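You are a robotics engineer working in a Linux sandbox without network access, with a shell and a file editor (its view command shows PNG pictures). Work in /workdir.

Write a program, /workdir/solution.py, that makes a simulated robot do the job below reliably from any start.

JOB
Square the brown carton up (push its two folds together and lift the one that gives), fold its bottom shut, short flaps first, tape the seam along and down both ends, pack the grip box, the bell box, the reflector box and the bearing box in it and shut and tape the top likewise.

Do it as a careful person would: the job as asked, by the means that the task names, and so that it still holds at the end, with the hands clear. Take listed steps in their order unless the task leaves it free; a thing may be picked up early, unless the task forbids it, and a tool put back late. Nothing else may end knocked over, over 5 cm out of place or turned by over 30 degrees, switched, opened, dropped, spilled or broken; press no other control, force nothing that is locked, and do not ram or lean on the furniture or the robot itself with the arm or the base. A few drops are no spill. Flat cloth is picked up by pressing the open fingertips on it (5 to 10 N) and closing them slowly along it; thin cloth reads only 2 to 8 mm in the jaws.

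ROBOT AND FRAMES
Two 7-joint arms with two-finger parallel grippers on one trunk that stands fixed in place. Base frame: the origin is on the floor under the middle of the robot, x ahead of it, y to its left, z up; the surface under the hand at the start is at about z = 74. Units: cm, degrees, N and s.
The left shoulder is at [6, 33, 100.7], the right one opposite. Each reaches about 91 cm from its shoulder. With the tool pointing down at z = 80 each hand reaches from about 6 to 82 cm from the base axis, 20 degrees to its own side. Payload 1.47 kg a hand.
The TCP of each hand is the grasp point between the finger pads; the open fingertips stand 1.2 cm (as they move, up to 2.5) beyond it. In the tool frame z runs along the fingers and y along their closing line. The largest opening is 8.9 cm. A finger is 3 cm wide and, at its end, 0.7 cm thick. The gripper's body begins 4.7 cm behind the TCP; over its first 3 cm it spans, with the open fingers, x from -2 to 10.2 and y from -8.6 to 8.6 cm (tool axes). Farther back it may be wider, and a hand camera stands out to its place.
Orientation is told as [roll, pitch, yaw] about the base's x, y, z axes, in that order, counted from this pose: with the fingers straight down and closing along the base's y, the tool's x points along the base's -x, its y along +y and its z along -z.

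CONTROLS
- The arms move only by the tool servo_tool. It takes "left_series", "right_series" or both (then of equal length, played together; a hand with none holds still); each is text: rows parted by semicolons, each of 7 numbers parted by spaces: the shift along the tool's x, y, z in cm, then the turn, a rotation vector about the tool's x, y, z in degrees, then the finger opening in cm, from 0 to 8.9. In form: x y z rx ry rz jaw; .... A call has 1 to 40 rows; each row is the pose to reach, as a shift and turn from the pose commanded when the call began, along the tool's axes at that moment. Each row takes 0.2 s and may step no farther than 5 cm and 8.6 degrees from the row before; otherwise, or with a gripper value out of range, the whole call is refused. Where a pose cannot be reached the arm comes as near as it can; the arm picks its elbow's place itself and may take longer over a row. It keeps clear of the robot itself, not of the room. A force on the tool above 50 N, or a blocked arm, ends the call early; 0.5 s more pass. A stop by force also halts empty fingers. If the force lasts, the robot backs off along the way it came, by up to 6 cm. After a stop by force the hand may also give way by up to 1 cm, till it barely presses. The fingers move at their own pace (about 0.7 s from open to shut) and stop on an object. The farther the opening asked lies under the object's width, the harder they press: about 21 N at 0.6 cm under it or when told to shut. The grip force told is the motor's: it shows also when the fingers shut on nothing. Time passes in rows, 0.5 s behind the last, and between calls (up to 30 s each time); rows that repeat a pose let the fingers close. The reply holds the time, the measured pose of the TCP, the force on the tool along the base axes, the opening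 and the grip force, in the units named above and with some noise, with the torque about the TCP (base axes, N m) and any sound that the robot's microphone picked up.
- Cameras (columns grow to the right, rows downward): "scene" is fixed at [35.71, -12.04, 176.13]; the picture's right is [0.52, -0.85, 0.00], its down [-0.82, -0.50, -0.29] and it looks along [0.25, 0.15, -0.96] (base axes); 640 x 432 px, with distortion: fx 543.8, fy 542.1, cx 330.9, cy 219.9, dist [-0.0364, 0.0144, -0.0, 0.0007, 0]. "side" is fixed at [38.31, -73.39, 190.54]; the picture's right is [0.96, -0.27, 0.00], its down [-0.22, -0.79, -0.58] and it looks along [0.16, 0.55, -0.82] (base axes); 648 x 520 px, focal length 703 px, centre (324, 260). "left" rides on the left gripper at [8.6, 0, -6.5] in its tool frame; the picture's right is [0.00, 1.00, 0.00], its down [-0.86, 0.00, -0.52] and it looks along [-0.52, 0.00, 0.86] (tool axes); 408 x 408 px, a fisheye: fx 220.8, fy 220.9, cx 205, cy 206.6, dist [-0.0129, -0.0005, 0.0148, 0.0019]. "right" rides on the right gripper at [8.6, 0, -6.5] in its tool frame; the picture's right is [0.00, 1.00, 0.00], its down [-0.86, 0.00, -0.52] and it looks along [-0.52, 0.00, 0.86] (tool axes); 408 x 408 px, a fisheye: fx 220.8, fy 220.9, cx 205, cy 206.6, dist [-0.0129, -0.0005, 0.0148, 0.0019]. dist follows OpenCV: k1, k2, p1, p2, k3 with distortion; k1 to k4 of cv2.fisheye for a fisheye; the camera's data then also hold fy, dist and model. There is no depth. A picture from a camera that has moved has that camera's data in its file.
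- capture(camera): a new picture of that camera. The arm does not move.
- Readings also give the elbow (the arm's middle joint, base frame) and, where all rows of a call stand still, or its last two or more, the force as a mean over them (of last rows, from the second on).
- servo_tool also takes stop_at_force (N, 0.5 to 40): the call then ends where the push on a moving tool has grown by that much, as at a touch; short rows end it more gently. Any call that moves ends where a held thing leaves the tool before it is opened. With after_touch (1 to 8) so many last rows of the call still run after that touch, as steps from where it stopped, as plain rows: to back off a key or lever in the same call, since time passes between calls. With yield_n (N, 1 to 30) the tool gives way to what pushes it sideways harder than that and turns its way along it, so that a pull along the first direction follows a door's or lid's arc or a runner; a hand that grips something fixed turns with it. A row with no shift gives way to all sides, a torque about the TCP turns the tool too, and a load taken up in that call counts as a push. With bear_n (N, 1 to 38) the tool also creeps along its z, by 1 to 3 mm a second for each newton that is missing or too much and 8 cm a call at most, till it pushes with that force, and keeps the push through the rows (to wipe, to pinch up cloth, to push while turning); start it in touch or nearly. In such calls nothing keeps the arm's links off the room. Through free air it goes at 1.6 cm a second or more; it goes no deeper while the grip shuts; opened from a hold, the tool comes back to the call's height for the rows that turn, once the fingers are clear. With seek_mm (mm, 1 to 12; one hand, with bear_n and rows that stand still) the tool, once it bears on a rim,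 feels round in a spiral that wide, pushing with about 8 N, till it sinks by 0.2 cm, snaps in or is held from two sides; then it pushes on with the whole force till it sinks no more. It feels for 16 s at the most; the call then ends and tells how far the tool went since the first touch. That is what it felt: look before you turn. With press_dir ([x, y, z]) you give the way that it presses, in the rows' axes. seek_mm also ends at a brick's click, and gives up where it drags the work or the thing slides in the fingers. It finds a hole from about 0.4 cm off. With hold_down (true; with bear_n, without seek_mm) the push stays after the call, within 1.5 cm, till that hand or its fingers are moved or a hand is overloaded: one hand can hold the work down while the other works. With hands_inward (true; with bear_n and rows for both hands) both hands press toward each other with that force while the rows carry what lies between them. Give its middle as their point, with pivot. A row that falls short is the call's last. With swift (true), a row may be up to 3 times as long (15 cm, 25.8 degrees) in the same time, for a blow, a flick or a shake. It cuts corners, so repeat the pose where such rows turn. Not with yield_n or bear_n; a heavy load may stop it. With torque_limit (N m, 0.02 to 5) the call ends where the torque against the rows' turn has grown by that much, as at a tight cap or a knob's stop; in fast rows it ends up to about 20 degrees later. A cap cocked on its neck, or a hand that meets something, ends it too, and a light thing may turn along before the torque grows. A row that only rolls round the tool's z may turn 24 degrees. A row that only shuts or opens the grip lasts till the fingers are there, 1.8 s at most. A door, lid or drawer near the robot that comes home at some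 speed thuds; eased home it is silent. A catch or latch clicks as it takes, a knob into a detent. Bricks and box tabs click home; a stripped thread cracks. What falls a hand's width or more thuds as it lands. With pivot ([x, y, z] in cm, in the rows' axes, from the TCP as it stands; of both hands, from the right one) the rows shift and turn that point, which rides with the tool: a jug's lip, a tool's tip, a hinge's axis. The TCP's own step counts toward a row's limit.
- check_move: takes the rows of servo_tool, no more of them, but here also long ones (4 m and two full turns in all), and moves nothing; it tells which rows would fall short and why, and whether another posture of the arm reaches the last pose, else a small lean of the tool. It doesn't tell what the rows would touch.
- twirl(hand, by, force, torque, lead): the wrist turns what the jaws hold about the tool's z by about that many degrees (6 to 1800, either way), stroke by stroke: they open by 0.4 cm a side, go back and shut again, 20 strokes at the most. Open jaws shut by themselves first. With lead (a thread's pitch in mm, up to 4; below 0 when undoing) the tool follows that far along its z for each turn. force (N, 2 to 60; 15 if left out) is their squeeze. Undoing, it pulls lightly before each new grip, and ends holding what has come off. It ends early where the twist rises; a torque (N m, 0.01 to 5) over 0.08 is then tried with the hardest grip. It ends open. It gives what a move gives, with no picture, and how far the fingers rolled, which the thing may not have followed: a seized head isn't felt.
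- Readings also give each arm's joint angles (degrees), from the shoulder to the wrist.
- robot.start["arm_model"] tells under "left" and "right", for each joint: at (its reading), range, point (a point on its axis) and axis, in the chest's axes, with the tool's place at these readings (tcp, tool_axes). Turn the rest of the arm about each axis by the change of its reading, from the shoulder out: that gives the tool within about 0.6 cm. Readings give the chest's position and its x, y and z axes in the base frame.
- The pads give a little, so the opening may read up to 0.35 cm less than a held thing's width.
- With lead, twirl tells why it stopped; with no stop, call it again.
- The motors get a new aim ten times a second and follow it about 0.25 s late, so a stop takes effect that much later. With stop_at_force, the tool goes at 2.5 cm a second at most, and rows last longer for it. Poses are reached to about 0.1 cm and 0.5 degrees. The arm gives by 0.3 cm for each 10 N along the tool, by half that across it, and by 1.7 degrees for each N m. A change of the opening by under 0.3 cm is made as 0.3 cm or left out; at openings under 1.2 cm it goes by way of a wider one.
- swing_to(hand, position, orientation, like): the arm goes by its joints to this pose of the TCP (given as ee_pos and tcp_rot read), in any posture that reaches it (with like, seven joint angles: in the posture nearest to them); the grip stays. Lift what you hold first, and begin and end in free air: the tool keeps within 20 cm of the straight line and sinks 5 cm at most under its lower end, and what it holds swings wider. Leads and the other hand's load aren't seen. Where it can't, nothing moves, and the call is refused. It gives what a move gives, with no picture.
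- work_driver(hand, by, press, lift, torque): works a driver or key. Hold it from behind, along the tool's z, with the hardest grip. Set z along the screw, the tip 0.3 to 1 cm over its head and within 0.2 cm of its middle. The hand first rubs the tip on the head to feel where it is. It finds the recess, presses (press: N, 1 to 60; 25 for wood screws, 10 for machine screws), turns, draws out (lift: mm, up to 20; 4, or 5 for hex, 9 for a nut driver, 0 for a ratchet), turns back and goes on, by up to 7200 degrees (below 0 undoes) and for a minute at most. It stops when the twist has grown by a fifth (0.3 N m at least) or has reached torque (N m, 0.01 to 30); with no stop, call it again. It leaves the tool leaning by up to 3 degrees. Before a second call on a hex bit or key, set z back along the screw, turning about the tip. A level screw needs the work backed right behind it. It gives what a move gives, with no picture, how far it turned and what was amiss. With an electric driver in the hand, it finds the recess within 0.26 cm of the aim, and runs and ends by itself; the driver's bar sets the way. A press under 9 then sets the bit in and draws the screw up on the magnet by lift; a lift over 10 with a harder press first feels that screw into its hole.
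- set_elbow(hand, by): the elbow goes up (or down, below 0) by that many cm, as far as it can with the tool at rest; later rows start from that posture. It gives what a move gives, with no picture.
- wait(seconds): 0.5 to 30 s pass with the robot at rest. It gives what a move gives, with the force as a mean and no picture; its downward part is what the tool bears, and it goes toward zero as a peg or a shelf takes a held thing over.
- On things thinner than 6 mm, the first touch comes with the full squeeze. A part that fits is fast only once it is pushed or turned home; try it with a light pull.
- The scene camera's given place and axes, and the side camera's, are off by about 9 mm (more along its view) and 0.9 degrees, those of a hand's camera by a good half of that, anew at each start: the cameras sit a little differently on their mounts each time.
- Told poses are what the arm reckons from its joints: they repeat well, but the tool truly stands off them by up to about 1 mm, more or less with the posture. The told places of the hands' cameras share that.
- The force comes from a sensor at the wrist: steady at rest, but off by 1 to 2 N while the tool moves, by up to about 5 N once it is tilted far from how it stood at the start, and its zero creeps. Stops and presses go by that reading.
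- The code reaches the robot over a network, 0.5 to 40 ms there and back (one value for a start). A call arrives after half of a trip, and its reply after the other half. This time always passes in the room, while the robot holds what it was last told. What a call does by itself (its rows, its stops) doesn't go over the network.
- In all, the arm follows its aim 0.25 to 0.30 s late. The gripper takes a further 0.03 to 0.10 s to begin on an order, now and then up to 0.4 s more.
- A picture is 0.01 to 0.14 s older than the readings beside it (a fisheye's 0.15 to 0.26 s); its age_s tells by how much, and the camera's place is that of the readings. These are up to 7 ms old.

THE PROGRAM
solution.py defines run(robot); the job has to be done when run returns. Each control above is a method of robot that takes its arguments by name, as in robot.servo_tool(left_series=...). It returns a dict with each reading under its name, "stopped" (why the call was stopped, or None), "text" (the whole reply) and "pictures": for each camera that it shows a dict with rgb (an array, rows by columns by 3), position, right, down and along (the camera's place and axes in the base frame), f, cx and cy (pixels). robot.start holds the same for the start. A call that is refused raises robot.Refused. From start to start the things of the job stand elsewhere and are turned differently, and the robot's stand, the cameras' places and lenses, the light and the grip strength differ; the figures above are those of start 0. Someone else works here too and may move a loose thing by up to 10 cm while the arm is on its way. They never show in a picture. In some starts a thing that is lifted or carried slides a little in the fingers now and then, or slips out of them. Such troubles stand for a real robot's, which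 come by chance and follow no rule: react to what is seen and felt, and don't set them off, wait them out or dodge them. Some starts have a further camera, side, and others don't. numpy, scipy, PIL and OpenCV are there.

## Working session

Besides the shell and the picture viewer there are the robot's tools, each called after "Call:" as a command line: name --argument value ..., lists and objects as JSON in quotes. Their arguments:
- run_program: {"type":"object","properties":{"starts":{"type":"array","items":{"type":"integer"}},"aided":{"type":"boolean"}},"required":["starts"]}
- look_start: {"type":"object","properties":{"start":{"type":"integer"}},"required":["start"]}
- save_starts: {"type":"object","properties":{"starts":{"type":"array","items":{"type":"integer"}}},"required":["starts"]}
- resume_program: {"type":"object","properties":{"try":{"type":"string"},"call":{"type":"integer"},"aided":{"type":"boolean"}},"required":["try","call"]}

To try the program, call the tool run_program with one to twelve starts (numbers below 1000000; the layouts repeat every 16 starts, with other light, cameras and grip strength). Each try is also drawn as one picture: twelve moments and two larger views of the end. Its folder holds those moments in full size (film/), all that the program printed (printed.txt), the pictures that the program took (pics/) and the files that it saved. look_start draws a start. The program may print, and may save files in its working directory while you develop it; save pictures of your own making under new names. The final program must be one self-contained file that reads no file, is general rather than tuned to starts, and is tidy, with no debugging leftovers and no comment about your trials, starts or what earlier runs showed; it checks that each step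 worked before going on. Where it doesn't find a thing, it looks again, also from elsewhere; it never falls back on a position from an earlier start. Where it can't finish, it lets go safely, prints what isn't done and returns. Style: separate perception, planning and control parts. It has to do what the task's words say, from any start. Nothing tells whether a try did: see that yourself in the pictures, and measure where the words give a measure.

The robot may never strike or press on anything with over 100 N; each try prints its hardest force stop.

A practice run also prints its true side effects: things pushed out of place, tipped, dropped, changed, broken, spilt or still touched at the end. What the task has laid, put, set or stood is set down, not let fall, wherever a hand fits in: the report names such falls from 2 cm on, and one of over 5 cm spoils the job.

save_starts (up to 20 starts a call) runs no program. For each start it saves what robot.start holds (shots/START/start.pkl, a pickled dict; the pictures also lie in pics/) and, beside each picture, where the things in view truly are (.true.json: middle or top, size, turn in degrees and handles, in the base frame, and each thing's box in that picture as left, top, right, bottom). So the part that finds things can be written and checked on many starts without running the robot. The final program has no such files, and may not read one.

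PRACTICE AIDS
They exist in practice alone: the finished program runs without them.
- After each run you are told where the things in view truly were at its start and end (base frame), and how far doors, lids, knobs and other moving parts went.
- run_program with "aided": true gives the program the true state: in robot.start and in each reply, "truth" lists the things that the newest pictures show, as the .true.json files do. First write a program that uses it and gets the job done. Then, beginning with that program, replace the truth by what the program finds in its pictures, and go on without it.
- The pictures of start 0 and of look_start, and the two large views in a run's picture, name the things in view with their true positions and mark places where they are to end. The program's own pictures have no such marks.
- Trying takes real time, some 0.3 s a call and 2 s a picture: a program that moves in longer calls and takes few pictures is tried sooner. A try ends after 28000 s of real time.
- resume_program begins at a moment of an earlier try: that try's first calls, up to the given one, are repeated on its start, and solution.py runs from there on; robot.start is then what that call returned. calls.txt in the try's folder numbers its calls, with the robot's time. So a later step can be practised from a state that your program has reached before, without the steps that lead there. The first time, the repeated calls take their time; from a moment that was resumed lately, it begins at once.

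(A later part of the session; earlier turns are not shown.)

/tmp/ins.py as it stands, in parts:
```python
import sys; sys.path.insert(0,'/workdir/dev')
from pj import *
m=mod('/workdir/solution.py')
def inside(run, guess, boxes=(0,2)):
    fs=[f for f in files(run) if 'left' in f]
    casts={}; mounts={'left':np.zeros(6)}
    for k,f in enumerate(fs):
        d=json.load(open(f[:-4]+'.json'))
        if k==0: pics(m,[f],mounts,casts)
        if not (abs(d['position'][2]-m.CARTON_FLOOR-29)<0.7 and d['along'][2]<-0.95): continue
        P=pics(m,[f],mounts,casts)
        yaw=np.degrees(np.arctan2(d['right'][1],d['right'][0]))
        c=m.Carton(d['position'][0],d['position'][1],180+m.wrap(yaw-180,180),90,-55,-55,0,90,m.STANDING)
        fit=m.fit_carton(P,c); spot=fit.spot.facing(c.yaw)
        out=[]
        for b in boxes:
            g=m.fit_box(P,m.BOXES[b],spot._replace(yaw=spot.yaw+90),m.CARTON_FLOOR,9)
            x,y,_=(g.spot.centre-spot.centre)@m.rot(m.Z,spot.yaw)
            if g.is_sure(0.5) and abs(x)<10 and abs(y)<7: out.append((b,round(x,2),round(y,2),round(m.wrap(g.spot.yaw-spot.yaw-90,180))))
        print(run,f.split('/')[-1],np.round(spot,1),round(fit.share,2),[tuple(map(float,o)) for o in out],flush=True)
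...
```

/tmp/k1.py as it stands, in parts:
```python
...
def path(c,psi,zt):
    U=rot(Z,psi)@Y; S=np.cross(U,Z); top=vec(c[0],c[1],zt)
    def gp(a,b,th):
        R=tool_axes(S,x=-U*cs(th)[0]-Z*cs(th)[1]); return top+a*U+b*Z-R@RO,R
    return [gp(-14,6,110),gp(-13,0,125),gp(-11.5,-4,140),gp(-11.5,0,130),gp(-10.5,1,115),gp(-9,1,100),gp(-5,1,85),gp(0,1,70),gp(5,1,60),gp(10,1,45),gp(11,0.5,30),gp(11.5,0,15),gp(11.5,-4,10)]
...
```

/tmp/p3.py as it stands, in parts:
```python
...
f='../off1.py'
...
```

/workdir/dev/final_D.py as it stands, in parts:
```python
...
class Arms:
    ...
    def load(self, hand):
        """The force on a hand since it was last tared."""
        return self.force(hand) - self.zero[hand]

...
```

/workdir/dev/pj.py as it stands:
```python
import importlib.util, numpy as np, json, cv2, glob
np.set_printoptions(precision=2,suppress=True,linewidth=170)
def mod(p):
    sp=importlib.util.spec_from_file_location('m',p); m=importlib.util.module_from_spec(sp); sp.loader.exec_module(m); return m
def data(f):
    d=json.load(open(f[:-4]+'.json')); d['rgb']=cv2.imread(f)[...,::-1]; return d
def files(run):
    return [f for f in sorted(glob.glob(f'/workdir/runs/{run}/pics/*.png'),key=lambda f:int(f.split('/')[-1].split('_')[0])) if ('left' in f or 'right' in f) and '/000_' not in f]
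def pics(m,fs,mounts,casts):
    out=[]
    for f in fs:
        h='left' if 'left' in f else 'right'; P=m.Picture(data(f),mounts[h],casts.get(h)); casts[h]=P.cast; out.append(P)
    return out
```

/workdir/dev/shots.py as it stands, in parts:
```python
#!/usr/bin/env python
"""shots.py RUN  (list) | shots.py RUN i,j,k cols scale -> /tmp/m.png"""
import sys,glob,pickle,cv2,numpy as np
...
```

Call:
run_program --starts '[116,117,118,119,120,121,122,123,124,125,126,128]'

```text
start 116: the program ran to its end; ended at 1389 s after 695 calls; force stops 0; side effects: none; picture: runs/072_start116/film.png
truly, at the start (base frame, cm): brown carton middle [66.0, -17.8, 74.2], turned -87.0 degrees; grip box middle [76.4, 18.4, 75.9], turned -83.0 degrees; brown carton inside top [61.8, -18.0, 81.3], turned -87.0 degrees; bell box middle [63.4, 16.9, 76.4], turned -83.0 degrees; reflector box middle [64.5, 7.7, 75.7], turned -83.0 degrees; bearing box middle [76.9, 9.1, 75.9], turned -83.0 degrees; brown carton front bottom flap middle [57.7, -18.2, 74.2], turned to 0.0 degrees (shut 90.0, open 0.0); brown carton left bottom flap middle [57.9, -15.2, 74.8], turned to 0.0 degrees (shut 90.0, open 0.0); brown carton back bottom flap middle [58.4, -32.2, 75.1], turned to 0.0 degrees (shut 90.0, open 0.0); black spares tray middle [71.4, 13.3, 74.7], turned -83.0 degrees; brown carton left wall middle [65.9, -14.8, 74.8], turned to 2.0 degrees (shut 90.0, open 0.0); brown carton back wall middle [66.7, -31.8, 75.1], turned to 178.0 degrees (shut 90.0, open 0.0); brown carton right wall middle [66.9, -34.8, 74.4], turned to 2.0 degrees (shut 90.0, open 0.0)
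truly, at the end (base frame, cm): brown carton middle [64.7, -22.3, 79.0], turned -179.0 degrees; grip box middle [71.3, -15.5, 76.2], turned 177.0 degrees; brown carton inside top [64.6, -15.2, 74.8], turned -179.0 degrees; bell box middle [64.2, -11.8, 76.3], turned -179.0 degrees; reflector box middle [57.0, -18.4, 76.0], turned -179.0 degrees; bearing box middle [64.6, -18.0, 75.8], turned -90.0 degrees; brown carton right top flap middle [57.7, -15.1, 83.4], turned to 90.0 degrees (shut 90.0, open 0.0); brown carton front top flap middle [64.6, -18.8, 83.8], turned to 90.3 degrees (shut 90.0, open 0.0); brown carton right wall middle [54.2, -15.3, 79.0], turned to 87.9 degrees (shut 90.0, open 0.0); brown carton back top flap middle [64.1, -11.5, 83.8], turned to 90.3 degrees (shut 90.0, open 0.0); brown carton left top flap middle [71.0, -15.2, 83.4], turned to 90.0 degrees (shut 90.0, open 0.0); brown carton front bottom flap middle [64.6, -18.8, 74.2], turned to 90.0 degrees (shut 90.0, open 0.0)
truly, parts that move: brown carton front bottom flap turns from 90 (shut) to 0 (open) degrees: 0 at the start, 0 to 90.3 on the way, 90 at the end; brown carton left bottom flap turns from 90 (shut) to 0 (open) degrees: 0 at the start, 0 to 147.3 on the way, 89.7 at the end; brown carton back bottom flap turns from 90 (shut) to 0 (open) degrees: 0 at the start, 0 to 90.3 on the way, 90 at the end; brown carton left wall turns from 90 (shut) to 0 (open) degrees: 2 at the start, 2 to 135 on the way, 87.9 at the end; brown carton back wall turns from 90 (shut) to 0 (open) degrees: 178 at the start, 45 to 178 on the way, 92.1 at the end; brown carton right wall turns from 90 (shut) to 0 (open) degrees: 2 at the start, 2 to 135 on the way, 87.9 at the end; brown carton left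 top flap turns from 90 (shut) to 0 (open) degrees: 0 at the start, 0 to 142.5 on the way, 90 at the end; brown carton front top flap turns from 90 (shut) to 0 (open) degrees: 0 at the start, -98.5 to 90.3 on the way, 90.3 at the end
Trying to square the carton up: the fold does not give.
The carton is packed and taped.

start 117: the program ran to its end; ended at 1241 s after 650 calls; force stops 0; side effects: none; picture: runs/072_start117/film.png
truly, at the start (base frame, cm): brown carton middle [63.3, -6.3, 74.2], turned -83.0 degrees; grip box middle [65.0, 25.3, 75.9], turned -108.0 degrees; brown carton inside top [59.1, -6.7, 81.3], turned -83.0 degrees; bell box middle [52.6, 29.4, 76.4], turned -108.0 degrees; reflector box middle [49.7, 20.6, 75.7], turned -108.0 degrees; bearing box middle [61.6, 16.7, 75.9], turned -108.0 degrees; brown carton back bottom flap middle [56.6, -21.1, 75.1], turned to 0.0 degrees (shut 90.0, open 0.0); brown carton front bottom flap middle [55.0, -7.2, 74.2], turned to 0.0 degrees (shut 90.0, open 0.0); brown carton left bottom flap middle [55.0, -4.2, 74.8], turned to 0.0 degrees (shut 90.0, open 0.0); brown carton back wall middle [64.9, -20.1, 75.1], turned to 178.0 degrees (shut 90.0, open 0.0); brown carton left wall middle [62.9, -3.3, 74.8], turned to 2.0 degrees (shut 90.0, open 0.0); red tape gun middle [59.6, -38.9, 76.9], turned 22.0 degrees; black spares tray middle [58.3, 22.8, 74.7], turned -108.0 degrees; brown carton back top flap middle [73.3, -19.2, 75.1], turned to 0.0 degrees (shut 90.0, open 0.0); brown carton left top flap middle [70.9, -2.3, 74.8], turned to 0.0 degrees (shut 90.0, open 0.0); brown carton front top flap middle [71.6, -5.3, 74.2], turned to 0.0 degrees (shut 90.0, open 0.0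)
truly, at the end (base frame, cm): brown carton middle [60.0, -11.4, 79.0], turned -168.0 degrees; grip box middle [65.9, -3.1, 76.2], turned -167.0 degrees; brown carton inside top [58.5, -4.4, 74.8], turned -168.0 degrees; bell box middle [57.5, -1.2, 76.3], turned 102.0 degrees; reflector box middle [52.2, -9.2, 76.0], turned -166.0 degrees; bearing box middle [59.2, -7.4, 75.8], turned -78.0 degrees; red tape gun middle [59.7, -38.6, 76.9], turned 23.0 degrees; brown carton back top flap middle [57.5, -0.9, 83.8], turned to 90.3 degrees (shut 90.0, open 0.0); brown carton back wall middle [56.8, 2.6, 79.0], turned to 90.9 degrees (shut 90.0, open 0.0); brown carton right top flap middle [51.9, -5.8, 83.4], turned to 90.0 degrees (shut 90.0, open 0.0); black spares tray middle [58.3, 22.8, 74.7], turned -108.0 degrees; brown carton front top flap middle [59.2, -8.0, 83.8], turned to 90.3 degrees (shut 90.0, open 0.0); brown carton left top flap middle [64.9, -3.1, 83.4], turned to 90.0 degrees (shut 90.0, open 0.0); brown carton right wall middle [48.4, -6.6, 79.0], turned to 89.1 degrees (shut 90.0, open 0.0)
truly, parts that move: brown carton back bottom flap turns from 90 (shut) to 0 (open) degrees: 0 at the start, 0 to 90.4 on the way, 90 at the end; brown carton front bottom flap turns from 90 (shut) to 0 (open) degrees: 0 at the start, -0.3 to 90.4 on the way, 90 at the end; brown carton left bottom flap turns from 90 (shut) to 0 (open) degrees: 0 at the start, 0 to 145.2 on the way, 89.7 at the end; brown carton back wall turns from 90 (shut) to 0 (open) degrees: 178 at the start, 45 to 178 on the way, 90.9 at the end; brown carton left wall turns from 90 (shut) to 0 (open) degrees: 2 at the start, 2 to 135 on the way, 89.1 at the end; brown carton back top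 flap turns from 90 (shut) to 0 (open) degrees: 0 at the start, -99.8 to 90.3 on the way, 90.3 at the end; brown carton left top flap turns from 90 (shut) to 0 (open) degrees: 0 at the start, 0 to 142.5 on the way, 90 at the end; brown carton front top flap turns from 90 (shut) to 0 (open) degrees: 0 at the start, -99.3 to 90.3 on the way, 90.3 at the end
The carton is packed and taped.

start 118: the program ran to its end; ended at 1326 s after 651 calls; force stops 0; side effects: none; picture: runs/072_start118/film.png
truly, at the start (base frame, cm): grip box middle [55.5, 15.9, 75.9], turned -4.0 degrees; brown carton inside top [56.6, -19.6, 81.3], turned -86.0 degrees; bell box middle [54.6, 2.9, 76.4], turned -4.0 degrees; reflector box middle [63.9, 2.3, 75.7], turned -4.0 degrees; bearing box middle [64.7, 14.8, 75.9], turned -4.0 degrees; brown carton left bottom flap middle [52.7, -16.8, 74.8], turned to 0.0 degrees (shut 90.0, open 0.0); brown carton front bottom flap middle [52.5, -19.8, 74.2], turned to 0.0 degrees (shut 90.0, open 0.0); brown carton back bottom flap middle [53.4, -33.8, 75.1], turned to 0.0 degrees (shut 90.0, open 0.0); brown carton left wall middle [60.7, -16.3, 74.8], turned to 2.0 degrees (shut 90.0, open 0.0); brown carton right bottom flap middle [54.0, -36.8, 74.4], turned to -0.0 degrees (shut 90.0, open 0.0); black spares tray middle [59.6, 10.1, 74.7], turned -4.0 degrees; brown carton back wall middle [61.7, -33.3, 75.1], turned to 178.0 degrees (shut 90.0, open 0.0); brown carton right wall middle [61.9, -36.3, 74.4], turned to 2.0 degrees (shut 90.0, open 0.0); brown carton left top flap middle [68.6, -15.8, 74.8], turned to 0.0 degrees (shut 90.0, open 0.0); brown carton front top flap middle [69.2, -18.8, 74.2],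 turned to 0.0 degrees (shut 90.0, open 0.0); brown carton back top flap middle [70.1, -32.7, 75.1], turned to 0.0 degrees (shut 90.0, open 0.0)
truly, at the end (base frame, cm): brown carton middle [58.2, -27.0, 79.0], turned -173.0 degrees; grip box middle [64.3, -19.4, 76.2], turned -175.0 degrees; brown carton inside top [57.3, -19.9, 74.8], turned -173.0 degrees; bell box middle [56.5, -16.4, 76.3], turned -83.0 degrees; reflector box middle [50.2, -24.0, 76.0], turned 8.0 degrees; bearing box middle [57.5, -22.9, 75.8], turned -82.0 degrees; brown carton front top flap middle [57.8, -23.5, 83.8], turned to 90.3 degrees (shut 90.0, open 0.0); brown carton right top flap middle [50.5, -20.7, 83.4], turned to 90.0 degrees (shut 90.0, open 0.0); brown carton right wall middle [47.0, -21.2, 79.0], turned to 88.0 degrees (shut 90.0, open 0.0); brown carton back top flap middle [56.4, -16.4, 83.8], turned to 90.3 degrees (shut 90.0, open 0.0); brown carton left top flap middle [63.6, -19.2, 83.4], turned to 90.0 degrees (shut 90.0, open 0.0); brown carton right bottom flap middle [50.5, -20.7, 74.5], turned to 89.7 degrees (shut 90.0, open 0.0); brown carton front bottom flap middle [57.8, -23.5, 74.2], turned to 90.0 degrees (shut 90.0, open 0.0); brown carton back wall middle [55.9, -12.8, 79.0], turned to 92.0 degrees (shut 90.0, open 0.0); brown carton left wall middle [67.2, -18.6, 79.0], turned to 88.0 degrees (shut 90.0, open 0.0); brown carton back bottom flap middle [56.4, -16.4, 74.2], turned to 90.0 degrees (shut 90.0, open 0.0)
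truly, parts that move: brown carton left bottom flap turns from 90 (shut) to 0 (open) degrees: 0 at the start, 0 to 149.1 on the way, 89.7 at the end; brown carton front bottom flap turns from 90 (shut) to 0 (open) degrees: 0 at the start, -0.7 to 90.4 on the way, 90 at the end; brown carton back bottom flap turns from 90 (shut) to 0 (open) degrees: 0 at the start, 0 to 90.4 on the way, 90 at the end; brown carton left wall turns from 90 (shut) to 0 (open) degrees: 2 at the start, 2 to 135 on the way, 88 at the end; brown carton right bottom flap turns from 90 (shut) to 0 (open) degrees: -0 at the start, -0 to 144.8 on the way, 89.7 at the end; brown carton back wall turns from 90 (shut) to 0 (open) degrees: 178 at the start, 45 to 178 on the way, 92 at the end; brown carton right wall turns from 90 (shut) to 0 (open) degrees: 2 at the start, 2 to 135 on the way, 88 at the end; brown carton left top flap turns from 90 (shut) to 0 (open) degrees: 0 at the start, 0 to 142.5 on the way, 90 at the end
Trying to square the carton up: the fold does not give.
The carton is packed and taped.

start 119: the program ran to its end; ended at 1459 s after 708 calls; force stops 0; side effects: none; picture: runs/072_start119/film.png
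truly, at the start (base frame, cm): grip box middle [72.8, 12.0, 75.9], turned -77.0 degrees; brown carton inside top [67.2, -20.0, 81.3], turned -124.0 degrees; bell box middle [60.2, 9.1, 76.4], turned -77.0 degrees; reflector box middle [62.3, 0.0, 75.7], turned -77.0 degrees; bearing box middle [74.5, 2.9, 75.9], turned -77.0 degrees; brown carton back bottom flap middle [55.8, -29.2, 75.1], turned to 0.0 degrees (shut 90.0, open 0.0); brown carton right bottom flap middle [54.5, -32.0, 74.4], turned to -0.0 degrees (shut 90.0, open 0.0); brown carton front bottom flap middle [63.7, -17.7, 74.2], turned to 0.0 degrees (shut 90.0, open 0.0); brown carton back wall middle [62.8, -34.0, 75.1], turned to 178.0 degrees (shut 90.0, open 0.0); brown carton right wall middle [61.1, -36.5, 74.4], turned to 2.0 degrees (shut 90.0, open 0.0); brown carton left bottom flap middle [65.7, -15.4, 74.8], turned to 0.0 degrees (shut 90.0, open 0.0); black spares tray middle [68.5, 6.4, 74.7], turned -77.0 degrees; brown carton left wall middle [72.3, -19.9, 74.8], turned to 2.0 degrees (shut 90.0, open 0.0)
truly, at the end (base frame, cm): brown carton middle [60.8, -26.6, 79.0], turned 178.0 degrees; grip box middle [68.1, -20.2, 76.2], turned 176.0 degrees; brown carton inside top [61.1, -19.4, 74.8], turned 178.0 degrees; bell box middle [60.8, -16.1, 76.3], turned -92.0 degrees; reflector box middle [53.5, -22.8, 76.0], turned -2.0 degrees; bearing box middle [60.9, -22.4, 75.8], turned -92.0 degrees; brown carton front top flap middle [60.9, -23.0, 83.8], turned to 90.3 degrees (shut 90.0, open 0.0); brown carton right top flap middle [54.3, -19.0, 83.4], turned to 90.0 degrees (shut 90.0, open 0.0); brown carton right wall middle [50.7, -19.0, 79.0], turned to 88.1 degrees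 (shut 90.0, open 0.0); brown carton back top flap middle [60.8, -15.8, 83.8], turned to 90.3 degrees (shut 90.0, open 0.0); brown carton left top flap middle [67.5, -19.8, 83.4], turned to 90.0 degrees (shut 90.0, open 0.0); brown carton right bottom flap middle [54.3, -19.0, 74.5], turned to 89.7 degrees (shut 90.0, open 0.0); brown carton front bottom flap middle [60.9, -23.0, 74.2], turned to 90.0 degrees (shut 90.0, open 0.0); brown carton back wall middle [61.0, -12.2, 79.0], turned to 91.9 degrees (shut 90.0, open 0.0); brown carton left wall middle [71.1, -19.8, 79.0], turned to 88.1 degrees (shut 90.0, open 0.0); brown carton back bottom flap middle [60.8, -15.8, 74.2], turned to 90.0 degrees (shut 90.0, open 0.0)
truly, parts that move: brown carton back bottom flap turns from 90 (shut) to 0 (open) degrees: 0 at the start, 0 to 90.4 on the way, 90 at the end; brown carton right bottom flap turns from 90 (shut) to 0 (open) degrees: -0 at the start, -0 to 150.8 on the way, 89.7 at the end; brown carton front bottom flap turns from 90 (shut) to 0 (open) degrees: 0 at the start, 0 to 90.4 on the way, 90 at the end; brown carton back wall turns from 90 (shut) to 0 (open) degrees: 178 at the start, 45 to 178 on the way, 91.9 at the end; brown carton right wall turns from 90 (shut) to 0 (open) degrees: 2 at the start, 2 to 135 on the way, 88.1 at the end; brown carton left bottom flap turns from 90 (shut) to 0 (open) degrees: 0 at the start, 0 to 147.9 on the way, 89.7 at the end; brown carton left wall turns from 90 (shut) to 0 (open) degrees: 2 at the start, 2 to 135 on the way, 88.1 at the end; brown carton right top flap turns from 90 (shut) to 0 (open) degrees: -0 at the start, -0 to 144.9 on the way, 90 at the end
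Trying to square the carton up: the fold does not give.
The carton is packed and taped.

start 120: the program ran to its end; ended at 1297 s after 666 calls; force stops 0; side effects: none; picture: runs/072_start120/film.png
truly, at the start (base frame, cm): brown carton middle [67.4, -6.3, 74.2], turned -117.0 degrees; grip box middle [67.0, 30.7, 75.9], turned -94.0 degrees; brown carton inside top [63.7, -4.3, 81.3], turned -117.0 degrees; bell box middle [54.1, 31.5, 76.4], turned -94.0 degrees; reflector box middle [53.5, 22.2, 75.7], turned -94.0 degrees; bearing box middle [65.9, 21.4, 75.9], turned -94.0 degrees; brown carton back bottom flap middle [53.5, -14.8, 75.1], turned to 0.0 degrees (shut 90.0, open 0.0); brown carton right bottom flap middle [52.5, -17.7, 74.4], turned to -0.0 degrees (shut 90.0, open 0.0); brown carton front bottom flap middle [60.0, -2.4, 74.2], turned to 0.0 degrees (shut 90.0, open 0.0); brown carton back wall middle [61.0, -18.7, 75.1], turned to 178.0 degrees (shut 90.0, open 0.0); brown carton left bottom flap middle [61.7, 0.1, 74.8], turned to 0.0 degrees (shut 90.0, open 0.0); brown carton left wall middle [68.8, -3.6, 74.8], turned to 2.0 degrees (shut 90.0, open 0.0); black spares tray middle [61.3, 26.5, 74.7], turned -94.0 degrees; brown carton back top flap middle [68.4, -22.5, 75.1], turned to 0.0 degrees (shut 90.0, open 0.0); brown carton front top flap middle [74.9, -10.1, 74.2], turned to 0.0 degrees (shut 90.0, open 0.0); brown carton left top flap middle [75.9, -7.2, 74.8], turned to 0.0 degrees (shut 90.0, open 0.0)
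truly, at the end (base frame, cm): brown carton middle [59.4, -18.0, 79.0], turned -171.0 degrees; grip box middle [65.8, -10.2, 76.2], turned -170.0 degrees; brown carton inside top [58.3, -10.9, 74.8], turned -171.0 degrees; bell box middle [57.3, -7.8, 76.3], turned -170.0 degrees; reflector box middle [51.5, -15.6, 76.0], turned -166.0 degrees; bearing box middle [58.5, -13.8, 75.8], turned 100.0 degrees; brown carton front top flap middle [58.9, -14.5, 83.8], turned to 90.3 degrees (shut 90.0, open 0.0); brown carton right top flap middle [51.7, -12.0, 83.4], turned to 90.0 degrees (shut 90.0, open 0.0); red tape gun middle [65.0, -47.1, 76.9], turned -13.0 degrees; brown carton right wall middle [48.2, -12.6, 79.0], turned to 89.3 degrees (shut 90.0, open 0.0); brown carton back top flap middle [57.6, -7.4, 83.8], turned to 90.3 degrees (shut 90.0, open 0.0); black spares tray middle [61.3, 26.5, 74.7], turned -94.0 degrees; brown carton left top flap middle [64.7, -9.9, 83.4], turned to 90.0 degrees (shut 90.0, open 0.0); brown carton back wall middle [57.0, -3.8, 79.0], turned to 90.7 degrees (shut 90.0, open 0.0); brown carton front bottom flap middle [58.9, -14.5, 74.2], turned to 90.0 degrees (shut 90.0, open 0.0)
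truly, parts that move: brown carton back bottom flap turns from 90 (shut) to 0 (open) degrees: 0 at the start, 0 to 90.4 on the way, 90 at the end; brown carton right bottom flap turns from 90 (shut) to 0 (open) degrees: -0 at the start, -0 to 151.4 on the way, 89.7 at the end; brown carton front bottom flap turns from 90 (shut) to 0 (open) degrees: 0 at the start, 0 to 90.4 on the way, 90 at the end; brown carton back wall turns from 90 (shut) to 0 (open) degrees: 178 at the start, 45 to 178 on the way, 90.7 at the end; brown carton left bottom flap turns from 90 (shut) to 0 (open) degrees: 0 at the start, 0 to 143.3 on the way, 89.7 at the end; brown carton left wall turns from 90 (shut) to 0 (open) degrees: 2 at the start, 2 to 135 on the way, 89.3 at the end; brown carton back top flap turns from 90 (shut) to 0 (open) degrees: 0 at the start, -99.6 to 90.3 on the way, 90.3 at the end; brown carton front top flap turns from 90 (shut) to 0 (open) degrees: 0 at the start, -99.6 to 90.3 on the way, 90.3 at the end
Trying to square the carton up: the fold does not give.
The carton is packed and taped.

start 121: the program ran to its end; ended at 1363 s after 674 calls; force stops 0; side effects: none; picture: runs/072_start121/film.png
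truly, at the start (base frame, cm): brown carton middle [60.1, -15.5, 74.2], turned -82.0 degrees; grip box middle [62.9, 14.9, 75.9], turned -95.0 degrees; brown carton inside top [55.9, -16.1, 81.3], turned -82.0 degrees; bell box middle [49.9, 16.0, 76.4], turned -95.0 degrees; reflector box middle [49.1, 6.8, 75.7], turned -95.0 degrees; bearing box middle [61.6, 5.7, 75.9], turned -95.0 degrees; black spares tray middle [57.0, 10.9, 74.7], turned -95.0 degrees; brown carton left bottom flap middle [51.8, -13.7, 74.8], turned to 0.0 degrees (shut 90.0, open 0.0); brown carton front bottom flap middle [51.8, -16.7, 74.2], turned to 0.0 degrees (shut 90.0, open 0.0); brown carton back bottom flap middle [53.8, -30.6, 75.1], turned to 0.0 degrees (shut 90.0, open 0.0); brown carton right bottom flap middle [54.6, -33.5, 74.4], turned to -0.0 degrees (shut 90.0, open 0.0); brown carton left wall middle [59.7, -12.6, 74.8], turned to 2.0 degrees (shut 90.0, open 0.0); brown carton back wall middle [62.1, -29.4, 75.1], turned to 178.0 degrees (shut 90.0, open 0.0); brown carton right wall middle [62.5, -32.4, 74.4], turned to 2.0 degrees (shut 90.0, open 0.0); brown carton left top flap middle [67.6, -11.4, 74.8], turned to 0.0 degrees (shut 90.0, open 0.0); brown carton front top flap middle [68.4, -14.4, 74.2], turned to 0.0 degrees (shut 90.0, open 0.0)
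truly, at the end (base frame, cm): brown carton middle [57.1, -24.5, 79.0], turned -166.0 degrees; grip box middle [62.5, -16.1, 76.2], turned -166.0 degrees; brown carton inside top [55.4, -17.6, 74.8], turned -166.0 degrees; bell box middle [54.2, -14.2, 76.3], turned 104.0 degrees; reflector box middle [49.1, -22.5, 76.0], turned -165.0 degrees; bearing box middle [56.0, -20.5, 75.8], turned -76.0 degrees; brown carton right top flap middle [48.7, -19.1, 83.4], turned to 90.0 degrees (shut 90.0, open 0.0); brown carton front top flap middle [56.3, -21.1, 83.8], turned to 90.3 degrees (shut 90.0, open 0.0); brown carton right wall middle [45.3, -20.1, 79.0], turned to 88.2 degrees (shut 90.0, open 0.0); brown carton back top flap middle [54.1, -14.2, 83.8], turned to 90.3 degrees (shut 90.0, open 0.0); brown carton left top flap middle [61.6, -16.1, 83.4], turned to 90.0 degrees (shut 90.0, open 0.0); red tape gun middle [62.9, -54.5, 76.9], turned 26.0 degrees; brown carton right bottom flap middle [48.7, -19.1, 74.5], turned to 89.7 degrees (shut 90.0, open 0.0); brown carton front bottom flap middle [56.3, -21.1, 74.2], turned to 90.0 degrees (shut 90.0, open 0.0); brown carton back wall middle [53.2, -10.7, 79.0], turned to 91.8 degrees (shut 90.0, open 0.0); black spares tray middle [57.0, 10.9, 74.7], turned -95.0 degrees
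truly, parts that move: brown carton left bottom flap turns from 90 (shut) to 0 (open) degrees: 0 at the start, 0 to 144 on the way, 89.7 at the end; brown carton front bottom flap turns from 90 (shut) to 0 (open) degrees: 0 at the start, 0 to 90.4 on the way, 90 at the end; brown carton back bottom flap turns from 90 (shut) to 0 (open) degrees: 0 at the start, 0 to 90.4 on the way, 90 at the end; brown carton right bottom flap turns from 90 (shut) to 0 (open) degrees: -0 at the start, -0 to 152.5 on the way, 89.7 at the end; brown carton left wall turns from 90 (shut) to 0 (open) degrees: 2 at the start, 2 to 135 on the way, 88.2 at the end; brown carton back wall turns from 90 (shut) to 0 (open) degrees: 178 at the start, 45 to 178 on the way, 91.8 at the end; brown carton right wall turns from 90 (shut) to 0 (open) degrees: 2 at the start, 2 to 135 on the way, 88.2 at the end; brown carton left top flap turns from 90 (shut) to 0 (open) degrees: 0 at the start, 0 to 142.7 on the way, 90 at the end
Trying to pack the bell box: a hand met something on its way in.
The carton is packed and taped.

start 122: the program ran to its end; ended at 1465 s after 713 calls; force stops 0; side effects: none; picture: runs/072_start122/film.png
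truly, at the start (base frame, cm): brown carton middle [58.9, -14.4, 74.2], turned -64.0 degrees; grip box middle [58.7, 8.0, 75.9], turned 95.0 degrees; brown carton inside top [55.1, -16.3, 81.3], turned -64.0 degrees; bell box middle [71.7, 9.1, 76.4], turned 95.0 degrees; reflector box middle [70.9, 18.4, 75.7], turned 95.0 degrees; bearing box middle [58.4, 17.3, 75.9], turned 95.0 degrees; black spares tray middle [63.8, 13.0, 74.7], turned 95.0 degrees; brown carton back bottom flap middle [57.6, -30.7, 75.1], turned to 0.0 degrees (shut 90.0, open 0.0); brown carton back wall middle [65.1, -27.0, 75.1], turned to 178.0 degrees (shut 90.0, open 0.0); brown carton front bottom flap middle [51.4, -18.2, 74.2], turned to 0.0 degrees (shut 90.0, open 0.0); brown carton back top flap middle [72.6, -23.3, 75.1], turned to 0.0 degrees (shut 90.0, open 0.0); brown carton left bottom flap middle [50.4, -15.3, 74.8], turned to 0.0 degrees (shut 90.0, open 0.0); brown carton left wall middle [57.5, -11.7, 74.8], turned to 2.0 degrees (shut 90.0, open 0.0); brown carton front top flap middle [66.4, -10.7, 74.2], turned to 0.0 degrees (shut 90.0, open 0.0); teal painting t-shirt middle [80.1, 38.7, 77.1], its own corners (two of the hem, then the upper outer ends) [[76.7, 37.4, 74.7], [79.4, 37.1, 74.1], [85.9, 30.2, 74.1], [77.3, 48.9, 74.1]], the middle of its top edge [84.5, 40.5, 74.2], 21% lying open; brown carton left top flap middle [64.7, -8.2, 74.8], turned to 0.0 degrees (shut 90.0, open 0.0)
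truly, at the end (base frame, cm): brown carton middle [56.2, -24.8, 79.0], turned -168.0 degrees; grip box middle [62.2, -16.8, 76.2], turned 12.0 degrees; brown carton inside top [54.7, -17.8, 74.8], turned -168.0 degrees; bell box middle [53.7, -14.5, 76.3], turned -78.0 degrees; brown carton front top flap middle [55.5, -21.3, 83.8], turned to 90.3 degrees (shut 90.0, open 0.0); brown carton right top flap middle [48.2, -19.2, 83.4], turned to 90.0 degrees (shut 90.0, open 0.0); brown carton right wall middle [44.7, -20.0, 79.0], turned to 89.8 degrees (shut 90.0, open 0.0); brown carton back top flap middle [53.9, -14.3, 83.8], turned to 90.3 degrees (shut 90.0, open 0.0); brown carton left top flap middle [61.1, -16.4, 83.4], turned to 90.0 degrees (shut 90.0, open 0.0); brown carton front bottom flap middle [55.5, -21.3, 74.2], turned to 90.0 degrees (shut 90.0, open 0.0); red tape gun middle [62.3, -56.7, 76.9], turned -8.0 degrees; brown carton back wall middle [53.1, -10.8, 79.0], turned to 90.2 degrees (shut 90.0, open 0.0); brown carton left wall middle [64.6, -15.6, 79.0], turned to 89.8 degrees (shut 90.0, open 0.0); brown carton back bottom flap middle [53.9, -14.3, 74.2], turned to 90.0 degrees (shut 90.0, open 0.0); brown carton left bottom flap middle [61.1, -16.4, 74.5], turned to 89.7 degrees (shut 90.0, open 0.0); black spares tray middle [63.8, 13.0, 74.7], turned 95.0 degrees
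truly, parts that move: brown carton back bottom flap turns from 90 (shut) to 0 (open) degrees: 0 at the start, 0 to 90.4 on the way, 90 at the end; brown carton back wall turns from 90 (shut) to 0 (open) degrees: 178 at the start, 45 to 178 on the way, 90.2 at the end; brown carton front bottom flap turns from 90 (shut) to 0 (open) degrees: 0 at the start, 0 to 90.3 on the way, 90 at the end; brown carton back top flap turns from 90 (shut) to 0 (open) degrees: 0 at the start, -100.9 to 90.3 on the way, 90.3 at the end; brown carton left bottom flap turns from 90 (shut) to 0 (open) degrees: 0 at the start, 0 to 158.6 on the way, 89.7 at the end; brown carton left wall turns from 90 (shut) to 0 (open) degrees: 2 at the start, 2 to 135 on the way, 89.8 at the end; brown carton front top flap turns from 90 (shut) to 0 (open) degrees: 0 at the start, -98.2 to 90.3 on the way, 90.3 at the end; brown carton left top flap turns from 90 (shut) to 0 (open) degrees: 0 at the start, 0 to 142.7 on the way, 90 at the end
Trying to square the carton up: the fold does not give.
Trying to pack the grip box: a hand met something on its way in.
The carton is packed and taped.

start 123: the program ran to its end; ended at 1319 s after 676 calls; force stops 0; side effects: none; picture: runs/072_start123/film.png
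truly, at the start (base frame, cm): grip box middle [62.1, 36.8, 75.9], turned 0.0 degrees; brown carton inside top [61.8, -3.2, 81.3], turned -106.0 degrees; bell box middle [62.0, 23.8, 76.4], turned 0.0 degrees; reflector box middle [71.3, 23.8, 75.7], turned 0.0 degrees; bearing box middle [71.4, 36.3, 75.9], turned 0.0 degrees; brown carton back bottom flap middle [53.9, -15.4, 75.1], turned to 0.0 degrees (shut 90.0, open 0.0); black spares tray middle [66.6, 31.3, 74.7], turned 0.0 degrees; brown carton right bottom flap middle [53.4, -18.4, 74.4], turned to -0.0 degrees (shut 90.0, open 0.0); brown carton front bottom flap middle [57.8, -2.0, 74.2], turned to 0.0 degrees (shut 90.0, open 0.0); brown carton left bottom flap middle [59.0, 0.8, 74.8], turned to 0.0 degrees (shut 90.0, open 0.0); brown carton back wall middle [61.9, -17.8, 75.1], turned to 178.0 degrees (shut 90.0, open 0.0); brown carton right wall middle [61.1, -20.7, 74.4], turned to 2.0 degrees (shut 90.0, open 0.0); brown carton left wall middle [66.7, -1.4, 74.8], turned to 2.0 degrees (shut 90.0, open 0.0)
truly, at the end (base frame, cm): brown carton middle [60.4, -15.3, 79.0], turned -171.0 degrees; grip box middle [66.5, -7.4, 76.2], turned -171.0 degrees; brown carton inside top [59.3, -8.2, 74.8], turned -171.0 degrees; bell box middle [58.5, -5.0, 76.3], turned -81.0 degrees; reflector box middle [52.5, -12.7, 76.0], turned 11.0 degrees; bearing box middle [59.7, -11.0, 75.8], turned -81.0 degrees; red tape gun middle [65.9, -41.0, 76.9], turned -5.0 degrees; brown carton front top flap middle [59.8, -11.8, 83.8], turned to 90.3 degrees (shut 90.0, open 0.0); brown carton right top flap middle [52.5, -9.1, 83.4], turned to 90.0 degrees (shut 90.0, open 0.0); brown carton back top flap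 middle [58.4, -4.7, 83.8], turned to 90.3 degrees (shut 90.0, open 0.0); brown carton right wall middle [49.0, -9.8, 79.0], turned to 88.4 degrees (shut 90.0, open 0.0); brown carton back wall middle [57.8, -1.1, 79.0], turned to 91.6 degrees (shut 90.0, open 0.0)
truly, parts that move: brown carton back bottom flap turns from 90 (shut) to 0 (open) degrees: 0 at the start, 0 to 90.4 on the way, 90 at the end; brown carton right bottom flap turns from 90 (shut) to 0 (open) degrees: -0 at the start, -0 to 150 on the way, 89.7 at the end; brown carton front bottom flap turns from 90 (shut) to 0 (open) degrees: 0 at the start, -0.5 to 90.4 on the way, 90 at the end; brown carton left bottom flap turns from 90 (shut) to 0 (open) degrees: 0 at the start, 0 to 150.3 on the way, 89.7 at the end; brown carton back wall turns from 90 (shut) to 0 (open) degrees: 178 at the start, 45 to 178 on the way, 91.6 at the end; brown carton right wall turns from 90 (shut) to 0 (open) degrees: 2 at the start, 2 to 135 on the way, 88.4 at the end; brown carton left wall turns from 90 (shut) to 0 (open) degrees: 2 at the start, 2 to 135 on the way, 88.4 at the end; brown carton right top flap turns from 90 (shut) to 0 (open) degrees: -0 at the start, -0 to 143.4 on the way, 90 at the end
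Trying to square the carton up: the fold does not give.
The carton is packed and taped.

start 124: the program ran to its end; ended at 1463 s after 725 calls; force stops 0; side effects: none; picture: runs/072_start124/film.png
truly, at the start (base frame, cm): brown carton middle [58.2, -14.6, 74.2], turned -97.0 degrees; grip box middle [63.1, 6.9, 75.9], turned 90.0 degrees; brown carton inside top [54.0, -14.1, 81.3], turned -97.0 degrees; bell box middle [76.1, 6.9, 76.4], turned 90.0 degrees; reflector box middle [76.0, 16.2, 75.7], turned 90.0 degrees; bearing box middle [63.5, 16.2, 75.9], turned 90.0 degrees; brown carton back bottom flap middle [48.2, -27.5, 75.1], turned to 0.0 degrees (shut 90.0, open 0.0); brown carton front bottom flap middle [49.8, -13.6, 74.2], turned to 0.0 degrees (shut 90.0, open 0.0); brown carton left bottom flap middle [50.6, -10.6, 74.8], turned to 0.0 degrees (shut 90.0, open 0.0); brown carton back wall middle [56.5, -28.5, 75.1], turned to 178.0 degrees (shut 90.0, open 0.0); brown carton left wall middle [58.5, -11.6, 74.8], turned to 2.0 degrees (shut 90.0, open 0.0); brown carton back top flap middle [64.8, -29.5, 75.1], turned to 0.0 degrees (shut 90.0, open 0.0); brown carton left top flap middle [66.5, -12.5, 74.8], turned to 0.0 degrees (shut 90.0, open 0.0); brown carton front top flap middle [66.5, -15.6, 74.2], turned to 0.0 degrees (shut 90.0, open 0.0); black spares tray middle [68.5, 11.4, 74.7], turned 90.0 degrees
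truly, at the end (base frame, cm): brown carton middle [59.3, -25.7, 79.0], turned -172.0 degrees; grip box middle [65.5, -19.3, 76.2], turned 6.0 degrees; brown carton inside top [58.3, -18.6, 74.8], turned -172.0 degrees; bell box middle [57.6, -15.3, 76.3], turned -81.0 degrees; reflector box middle [51.3, -23.0, 76.0], turned 10.0 degrees; bearing box middle [58.4, -21.7, 75.8], turned 98.0 degrees; brown carton right top flap middle [51.5, -19.5, 83.4], turned to 90.0 degrees (shut 90.0, open 0.0); brown carton front top flap middle [58.8, -22.2, 83.8], turned to 90.3 degrees (shut 90.0, open 0.0); brown carton right wall middle [48.0, -20.0, 79.0], turned to 88.1 degrees (shut 90.0, open 0.0); brown carton back top flap middle [57.3, -15.1, 83.8], turned to 90.3 degrees (shut 90.0, open 0.0); brown carton left top flap middle [64.6, -17.8, 83.4], turned to 90.0 degrees (shut 90.0, open 0.0); red tape gun middle [66.3, -50.3, 76.9], turned -13.0 degrees; brown carton front bottom flap middle [58.8, -22.2, 74.2], turned to 90.0 degrees (shut 90.0, open 0.0); brown carton back wall middle [56.9, -11.6, 79.0], turned to 91.9 degrees (shut 90.0, open 0.0); brown carton left wall middle [68.1, -17.2, 79.0], turned to 88.1 degrees (shut 90.0, open 0.0); brown carton back bottom flap middle [57.3, -15.1, 74.2], turned to 90.0 degrees (shut 90.0, open 0.0)
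truly, parts that move: brown carton back bottom flap turns from 90 (shut) to 0 (open) degrees: 0 at the start, 0 to 90.5 on the way, 90 at the end; brown carton front bottom flap turns from 90 (shut) to 0 (open) degrees: 0 at the start, -0.4 to 90.4 on the way, 90 at the end; brown carton left bottom flap turns from 90 (shut) to 0 (open) degrees: 0 at the start, 0 to 143.4 on the way, 89.7 at the end; brown carton back wall turns from 90 (shut) to 0 (open) degrees: 178 at the start, 45 to 178 on the way, 91.9 at the end; brown carton left wall turns from 90 (shut) to 0 (open) degrees: 2 at the start, 2 to 135 on the way, 88.1 at the end; brown carton back top flap turns from 90 (shut) to 0 (open) degrees: 0 at the start, -99.3 to 90.4 on the way, 90.3 at the end; brown carton left top flap turns from 90 (shut) to 0 (open) degrees: 0 at the start, 0 to 142.6 on the way, 90 at the end; brown carton front top flap turns from 90 (shut) to 0 (open) degrees: 0 at the start, -100.1 to 90.3 on the way, 90.3 at the end
Trying to square the carton up: the fold does not give.
Trying to turn the carton over: it has been moved.
The carton is packed and taped.

start 125: the program ran to its end; ended at 1289 s after 676 calls; force stops 0; side effects: none; picture: runs/072_start125/film.png
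truly, at the start (base frame, cm): brown carton middle [63.3, -2.3, 74.2], turned -76.0 degrees; grip box middle [71.1, 27.4, 75.9], turned -94.0 degrees; brown carton inside top [59.2, -3.4, 81.3], turned -76.0 degrees; bell box middle [58.1, 28.4, 76.4], turned -94.0 degrees; reflector box middle [57.4, 19.1, 75.7], turned -94.0 degrees; bearing box middle [69.9, 18.2, 75.9], turned -94.0 degrees; brown carton front bottom flap middle [55.1, -4.4, 74.2], turned to 0.0 degrees (shut 90.0, open 0.0); brown carton left bottom flap middle [54.8, -1.4, 74.8], turned to 0.0 degrees (shut 90.0, open 0.0); brown carton back bottom flap middle [58.6, -18.0, 75.1], turned to 0.0 degrees (shut 90.0, open 0.0); brown carton left wall middle [62.5, 0.6, 74.8], turned to 2.0 degrees (shut 90.0, open 0.0); brown carton back wall middle [66.7, -15.9, 75.1], turned to 178.0 degrees (shut 90.0, open 0.0); brown carton left top flap middle [70.2, 2.6, 74.8], turned to 0.0 degrees (shut 90.0, open 0.0); brown carton front top flap middle [71.4, -0.2, 74.2], turned to 0.0 degrees (shut 90.0, open 0.0); brown carton back top flap middle [74.9, -13.8, 75.1], turned to 0.0 degrees (shut 90.0, open 0.0); black spares tray middle [65.3, 23.3, 74.7], turned -94.0 degrees
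truly, at the end (base frame, cm): brown carton middle [60.5, -16.3, 79.0], turned -173.0 degrees; grip box middle [66.9, -8.7, 76.2], turned -171.0 degrees; brown carton inside top [59.6, -9.2, 74.8], turned -173.0 degrees; bell box middle [58.8, -5.8, 76.3], turned -173.0 degrees; reflector box middle [52.6, -13.7, 76.0], turned -172.0 degrees; bearing box middle [59.5, -12.2, 75.8], turned -83.0 degrees; red tape gun middle [65.7, -43.2, 76.9], turned 10.0 degrees; brown carton front top flap middle [60.0, -12.8, 83.8], turned to 90.3 degrees (shut 90.0, open 0.0); brown carton right top flap middle [52.7, -9.9, 83.4], turned to 90.0 degrees (shut 90.0, open 0.0); brown carton right wall middle [49.2, -10.5, 79.0], turned to 87.7 degrees (shut 90.0, open 0.0); brown carton back top flap middle [58.6, -5.7, 83.8], turned to 90.3 degrees (shut 90.0, open 0.0); brown carton back wall middle [58.2, -2.1, 79.0], turned to 92.3 degrees (shut 90.0, open 0.0); black spares tray middle [65.3, 23.3, 74.7], turned -94.0 degrees; brown carton left top flap middle [65.9, -8.5, 83.4], turned to 90.0 degrees (shut 90.0, open 0.0)
truly, parts that move: brown carton front bottom flap turns from 90 (shut) to 0 (open) degrees: 0 at the start, -0.4 to 90.4 on the way, 90 at the end; brown carton left bottom flap turns from 90 (shut) to 0 (open) degrees: 0 at the start, 0 to 155.3 on the way, 89.7 at the end; brown carton back bottom flap turns from 90 (shut) to 0 (open) degrees: 0 at the start, 0 to 90.4 on the way, 90 at the end; brown carton left wall turns from 90 (shut) to 0 (open) degrees: 2 at the start, 2 to 135 on the way, 87.7 at the end; brown carton back wall turns from 90 (shut) to 0 (open) degrees: 178 at the start, 45 to 178 on the way, 92.3 at the end; brown carton left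 top flap turns from 90 (shut) to 0 (open) degrees: 0 at the start, 0 to 142.5 on the way, 90 at the end; brown carton front top flap turns from 90 (shut) to 0 (open) degrees: 0 at the start, -98.9 to 90.3 on the way, 90.3 at the end; brown carton back top flap turns from 90 (shut) to 0 (open) degrees: 0 at the start, -99.5 to 90.3 on the way, 90.3 at the end
Trying to square the carton up: the fold does not give.
The carton is packed and taped.

start 126: the program ran to its end; ended at 1297 s after 650 calls; force stops 0; side effects: none; picture: runs/072_start126/film.png
truly, at the start (base frame, cm): brown carton middle [58.5, -13.0, 74.2], turned -90.0 degrees; grip box middle [65.0, 16.5, 75.9], turned -90.0 degrees; brown carton inside top [54.2, -13.0, 81.3], turned -90.0 degrees; bell box middle [52.0, 16.5, 76.4], turned -90.0 degrees; reflector box middle [52.0, 7.2, 75.7], turned -90.0 degrees; bearing box middle [64.5, 7.2, 75.9], turned -90.0 degrees; brown carton left bottom flap middle [50.5, -10.0, 74.8], turned to 0.0 degrees (shut 90.0, open 0.0); brown carton front bottom flap middle [50.1, -13.0, 74.2], turned to 0.0 degrees (shut 90.0, open 0.0); brown carton back bottom flap middle [50.1, -27.0, 75.1], turned to 0.0 degrees (shut 90.0, open 0.0); brown carton left wall middle [58.5, -10.0, 74.8], turned to 2.0 degrees (shut 90.0, open 0.0); brown carton back wall middle [58.5, -27.0, 75.1], turned to 178.0 degrees (shut 90.0, open 0.0); brown carton left top flap middle [66.4, -10.0, 74.8], turned to 0.0 degrees (shut 90.0, open 0.0); brown carton front top flap middle [66.8, -13.0, 74.2], turned to 0.0 degrees (shut 90.0, open 0.0); brown carton back top flap middle [66.8, -27.0, 75.1], turned to 0.0 degrees (shut 90.0, open 0.0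)
truly, at the end (base frame, cm): brown carton middle [56.6, -22.6, 79.0], turned -165.0 degrees; grip box middle [62.1, -14.1, 76.2], turned -163.0 degrees; brown carton inside top [54.8, -15.7, 74.8], turned -165.0 degrees; bell box middle [53.7, -12.6, 76.3], turned -75.0 degrees; reflector box middle [48.6, -20.8, 76.0], turned -164.0 degrees; bearing box middle [55.5, -18.5, 75.8], turned -75.0 degrees; brown carton front top flap middle [55.7, -19.2, 83.8], turned to 90.3 degrees (shut 90.0, open 0.0); brown carton right top flap middle [48.2, -17.3, 83.4], turned to 90.0 degrees (shut 90.0, open 0.0); brown carton right wall middle [44.8, -18.3, 79.0], turned to 88.3 degrees (shut 90.0, open 0.0); red tape gun middle [60.5, -52.6, 76.9], turned 1.0 degrees; brown carton back top flap middle [53.5, -12.3, 83.8], turned to 90.3 degrees (shut 90.0, open 0.0); brown carton left top flap middle [61.0, -14.1, 83.4], turned to 90.0 degrees (shut 90.0, open 0.0); brown carton front bottom flap middle [55.7, -19.2, 74.2], turned to 90.0 degrees (shut 90.0, open 0.0); black spares tray middle [59.5, 12.0, 74.7], turned -90.0 degrees; brown carton back wall middle [52.6, -8.8, 79.0], turned to 91.7 degrees (shut 90.0, open 0.0); brown carton left wall middle [64.4, -13.1, 79.0], turned to 88.3 degrees (shut 90.0, open 0.0)
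truly, parts that move: brown carton left bottom flap turns from 90 (shut) to 0 (open) degrees: 0 at the start, 0 to 143.4 on the way, 89.7 at the end; brown carton front bottom flap turns from 90 (shut) to 0 (open) degrees: 0 at the start, 0 to 90.4 on the way, 90 at the end; brown carton back bottom flap turns from 90 (shut) to 0 (open) degrees: 0 at the start, 0 to 90.4 on the way, 90 at the end; brown carton left wall turns from 90 (shut) to 0 (open) degrees: 2 at the start, 2 to 135 on the way, 88.3 at the end; brown carton back wall turns from 90 (shut) to 0 (open) degrees: 178 at the start, 45 to 178 on the way, 91.7 at the end; brown carton left top flap turns from 90 (shut) to 0 (open) degrees: 0 at the start, 0 to 142.7 on the way, 90 at the end; brown carton front top flap turns from 90 (shut) to 0 (open) degrees: 0 at the start, -100.3 to 90.3 on the way, 90.3 at the end; brown carton back top flap turns from 90 (shut) to 0 (open) degrees: 0 at the start, -99.7 to 90.3 on the way, 90.3 at the end
The carton is packed and taped.

start 128: the program ran to its end; ended at 1231 s after 628 calls; force stops 0; side effects: none; picture: runs/072_start128/film.png
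truly, at the start (base frame, cm): brown carton middle [63.5, -15.2, 74.2], turned -87.0 degrees; grip box middle [62.0, 15.3, 75.9], turned 177.0 degrees; brown carton inside top [59.3, -15.4, 81.3], turned -87.0 degrees; bell box middle [62.7, 28.3, 76.4], turned 177.0 degrees; reflector box middle [53.4, 28.8, 75.7], turned 177.0 degrees; bearing box middle [52.8, 16.3, 75.9], turned 177.0 degrees; brown carton left bottom flap middle [55.4, -12.6, 74.8], turned to 0.0 degrees (shut 90.0, open 0.0); brown carton front bottom flap middle [55.2, -15.6, 74.2], turned to 0.0 degrees (shut 90.0, open 0.0); black spares tray middle [57.8, 21.1, 74.7], turned 177.0 degrees; brown carton back bottom flap middle [55.9, -29.6, 75.1], turned to 0.0 degrees (shut 90.0, open 0.0); brown carton left wall middle [63.4, -12.2, 74.8], turned to 2.0 degrees (shut 90.0, open 0.0); brown carton right bottom flap middle [56.4, -32.6, 74.4], turned to -0.0 degrees (shut 90.0, open 0.0); brown carton back wall middle [64.2, -29.2, 75.1], turned to 178.0 degrees (shut 90.0, open 0.0); brown carton left top flap middle [71.4, -11.8, 74.8], turned to 0.0 degrees (shut 90.0, open 0.0); brown carton front top flap middle [71.9, -14.8, 74.2], turned to 0.0 degrees (shut 90.0, open 0.0); brown carton back top flap middle [72.6, -28.8, 75.1], turned to 0.0 degrees (shut 90.0, open 0.0)
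truly, at the end (base frame, cm): brown carton middle [57.4, -20.2, 79.0], turned -165.0 degrees; grip box middle [62.6, -11.6, 76.2], turned -164.0 degrees; brown carton inside top [55.6, -13.2, 74.8], turned -165.0 degrees; bell box middle [54.2, -10.4, 76.3], turned 105.0 degrees; reflector box middle [49.2, -18.8, 76.0], turned 15.0 degrees; bearing box middle [56.0, -16.1, 75.8], turned 105.0 degrees; brown carton front top flap middle [56.5, -16.7, 83.8], turned to 90.3 degrees (shut 90.0, open 0.0); brown carton right top flap middle [48.9, -14.9, 83.4], turned to 90.0 degrees (shut 90.0, open 0.0); red tape gun middle [62.3, -46.2, 76.9], turned 8.0 degrees; brown carton right wall middle [45.5, -15.9, 79.0], turned to 87.9 degrees (shut 90.0, open 0.0); brown carton back top flap middle [54.1, -9.9, 83.8], turned to 90.3 degrees (shut 90.0, open 0.0); brown carton left top flap middle [61.7, -11.7, 83.4], turned to 90.0 degrees (shut 90.0, open 0.0); black spares tray middle [57.8, 21.1, 74.7], turned 177.0 degrees; brown carton right bottom flap middle [48.9, -14.9, 74.5], turned to 89.7 degrees (shut 90.0, open 0.0); brown carton front bottom flap middle [56.5, -16.7, 74.2], turned to 90.0 degrees (shut 90.0, open 0.0); brown carton back wall middle [53.2, -6.4, 79.0], turned to 92.1 degrees (shut 90.0, open 0.0)
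truly, parts that move: brown carton left bottom flap turns from 90 (shut) to 0 (open) degrees: 0 at the start, 0 to 151.7 on the way, 89.7 at the end; brown carton front bottom flap turns from 90 (shut) to 0 (open) degrees: 0 at the start, -0.5 to 90.4 on the way, 90 at the end; brown carton back bottom flap turns from 90 (shut) to 0 (open) degrees: 0 at the start, 0 to 90.4 on the way, 90 at the end; brown carton left wall turns from 90 (shut) to 0 (open) degrees: 2 at the start, 2 to 135 on the way, 87.9 at the end; brown carton right bottom flap turns from 90 (shut) to 0 (open) degrees: -0 at the start, -0 to 147.2 on the way, 89.7 at the end; brown carton back wall turns from 90 (shut) to 0 (open) degrees: 178 at the start, 45 to 178 on the way, 92.1 at the end; brown carton left top flap turns from 90 (shut) to 0 (open) degrees: 0 at the start, 0 to 142.6 on the way, 90 at the end; brown carton front top flap turns from 90 (shut) to 0 (open) degrees: 0 at the start, -99.7 to 90.3 on the way, 90.3 at the end
The carton is packed and taped.
```

```bash
cd /workdir; python /tmp/ins.py 072_start122 2>&1 | tail -4; cat > /tmp/endm.py <<'EOF'
import sys; sys.path.insert(0,'/workdir/dev')
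from pj import *
runs=sys.argv[1:]; A=[];B=[]
for r in runs:
    fs=files(r); ins=[f for f in fs if 'left' in f for d in [json.load(open(f[:-4]+'.json'))] if abs(d['position'][2]-103.7)<0.7 and d['along'][2]<-0.95]
    a=cv2.imread(ins[-1])[50:260,100:310]; b=cv2.imread([f for f in fs if 'left' in f][-1])[40:290,79:329]
    b=cv2.resize(b,(210,210)); t=np.hstack([a,b]); cv2.putText(t,r[9:],(3,16),0,0.55,(0,255,255),2); A.append(t)
while len(A)%3: A.append(A[0]*0)
cv2.imwrite('/tmp/m.png',np.vstack([np.hstack(A[i:i+3]) for i in range(0,len(A),3)]))
EOF
python /tmp/endm.py $(ls runs | grep ^072)
```

```text
072_start122 520_left.png [ 53.6 -17.2 198.6] 0.45 [(0.0, -8.5, 1.31, -6.0)]
072_start122 550_left.png [ 53.6 -17.3 198.5] 0.45 [(0.0, -8.56, 1.32, -6.0), (2.0, 0.27, 2.79, -5.0)]
072_start122 568_left.png [ 53.6 -17.3 198.7] 0.43 [(0.0, -8.52, 1.31, -6.0), (2.0, 6.09, 2.51, -3.0)]
072_start122 598_left.png [ 53.6 -17.2 198.5] 0.44 [(0.0, -8.54, 1.33, -6.0), (2.0, 6.09, 2.54, -4.0)]
```

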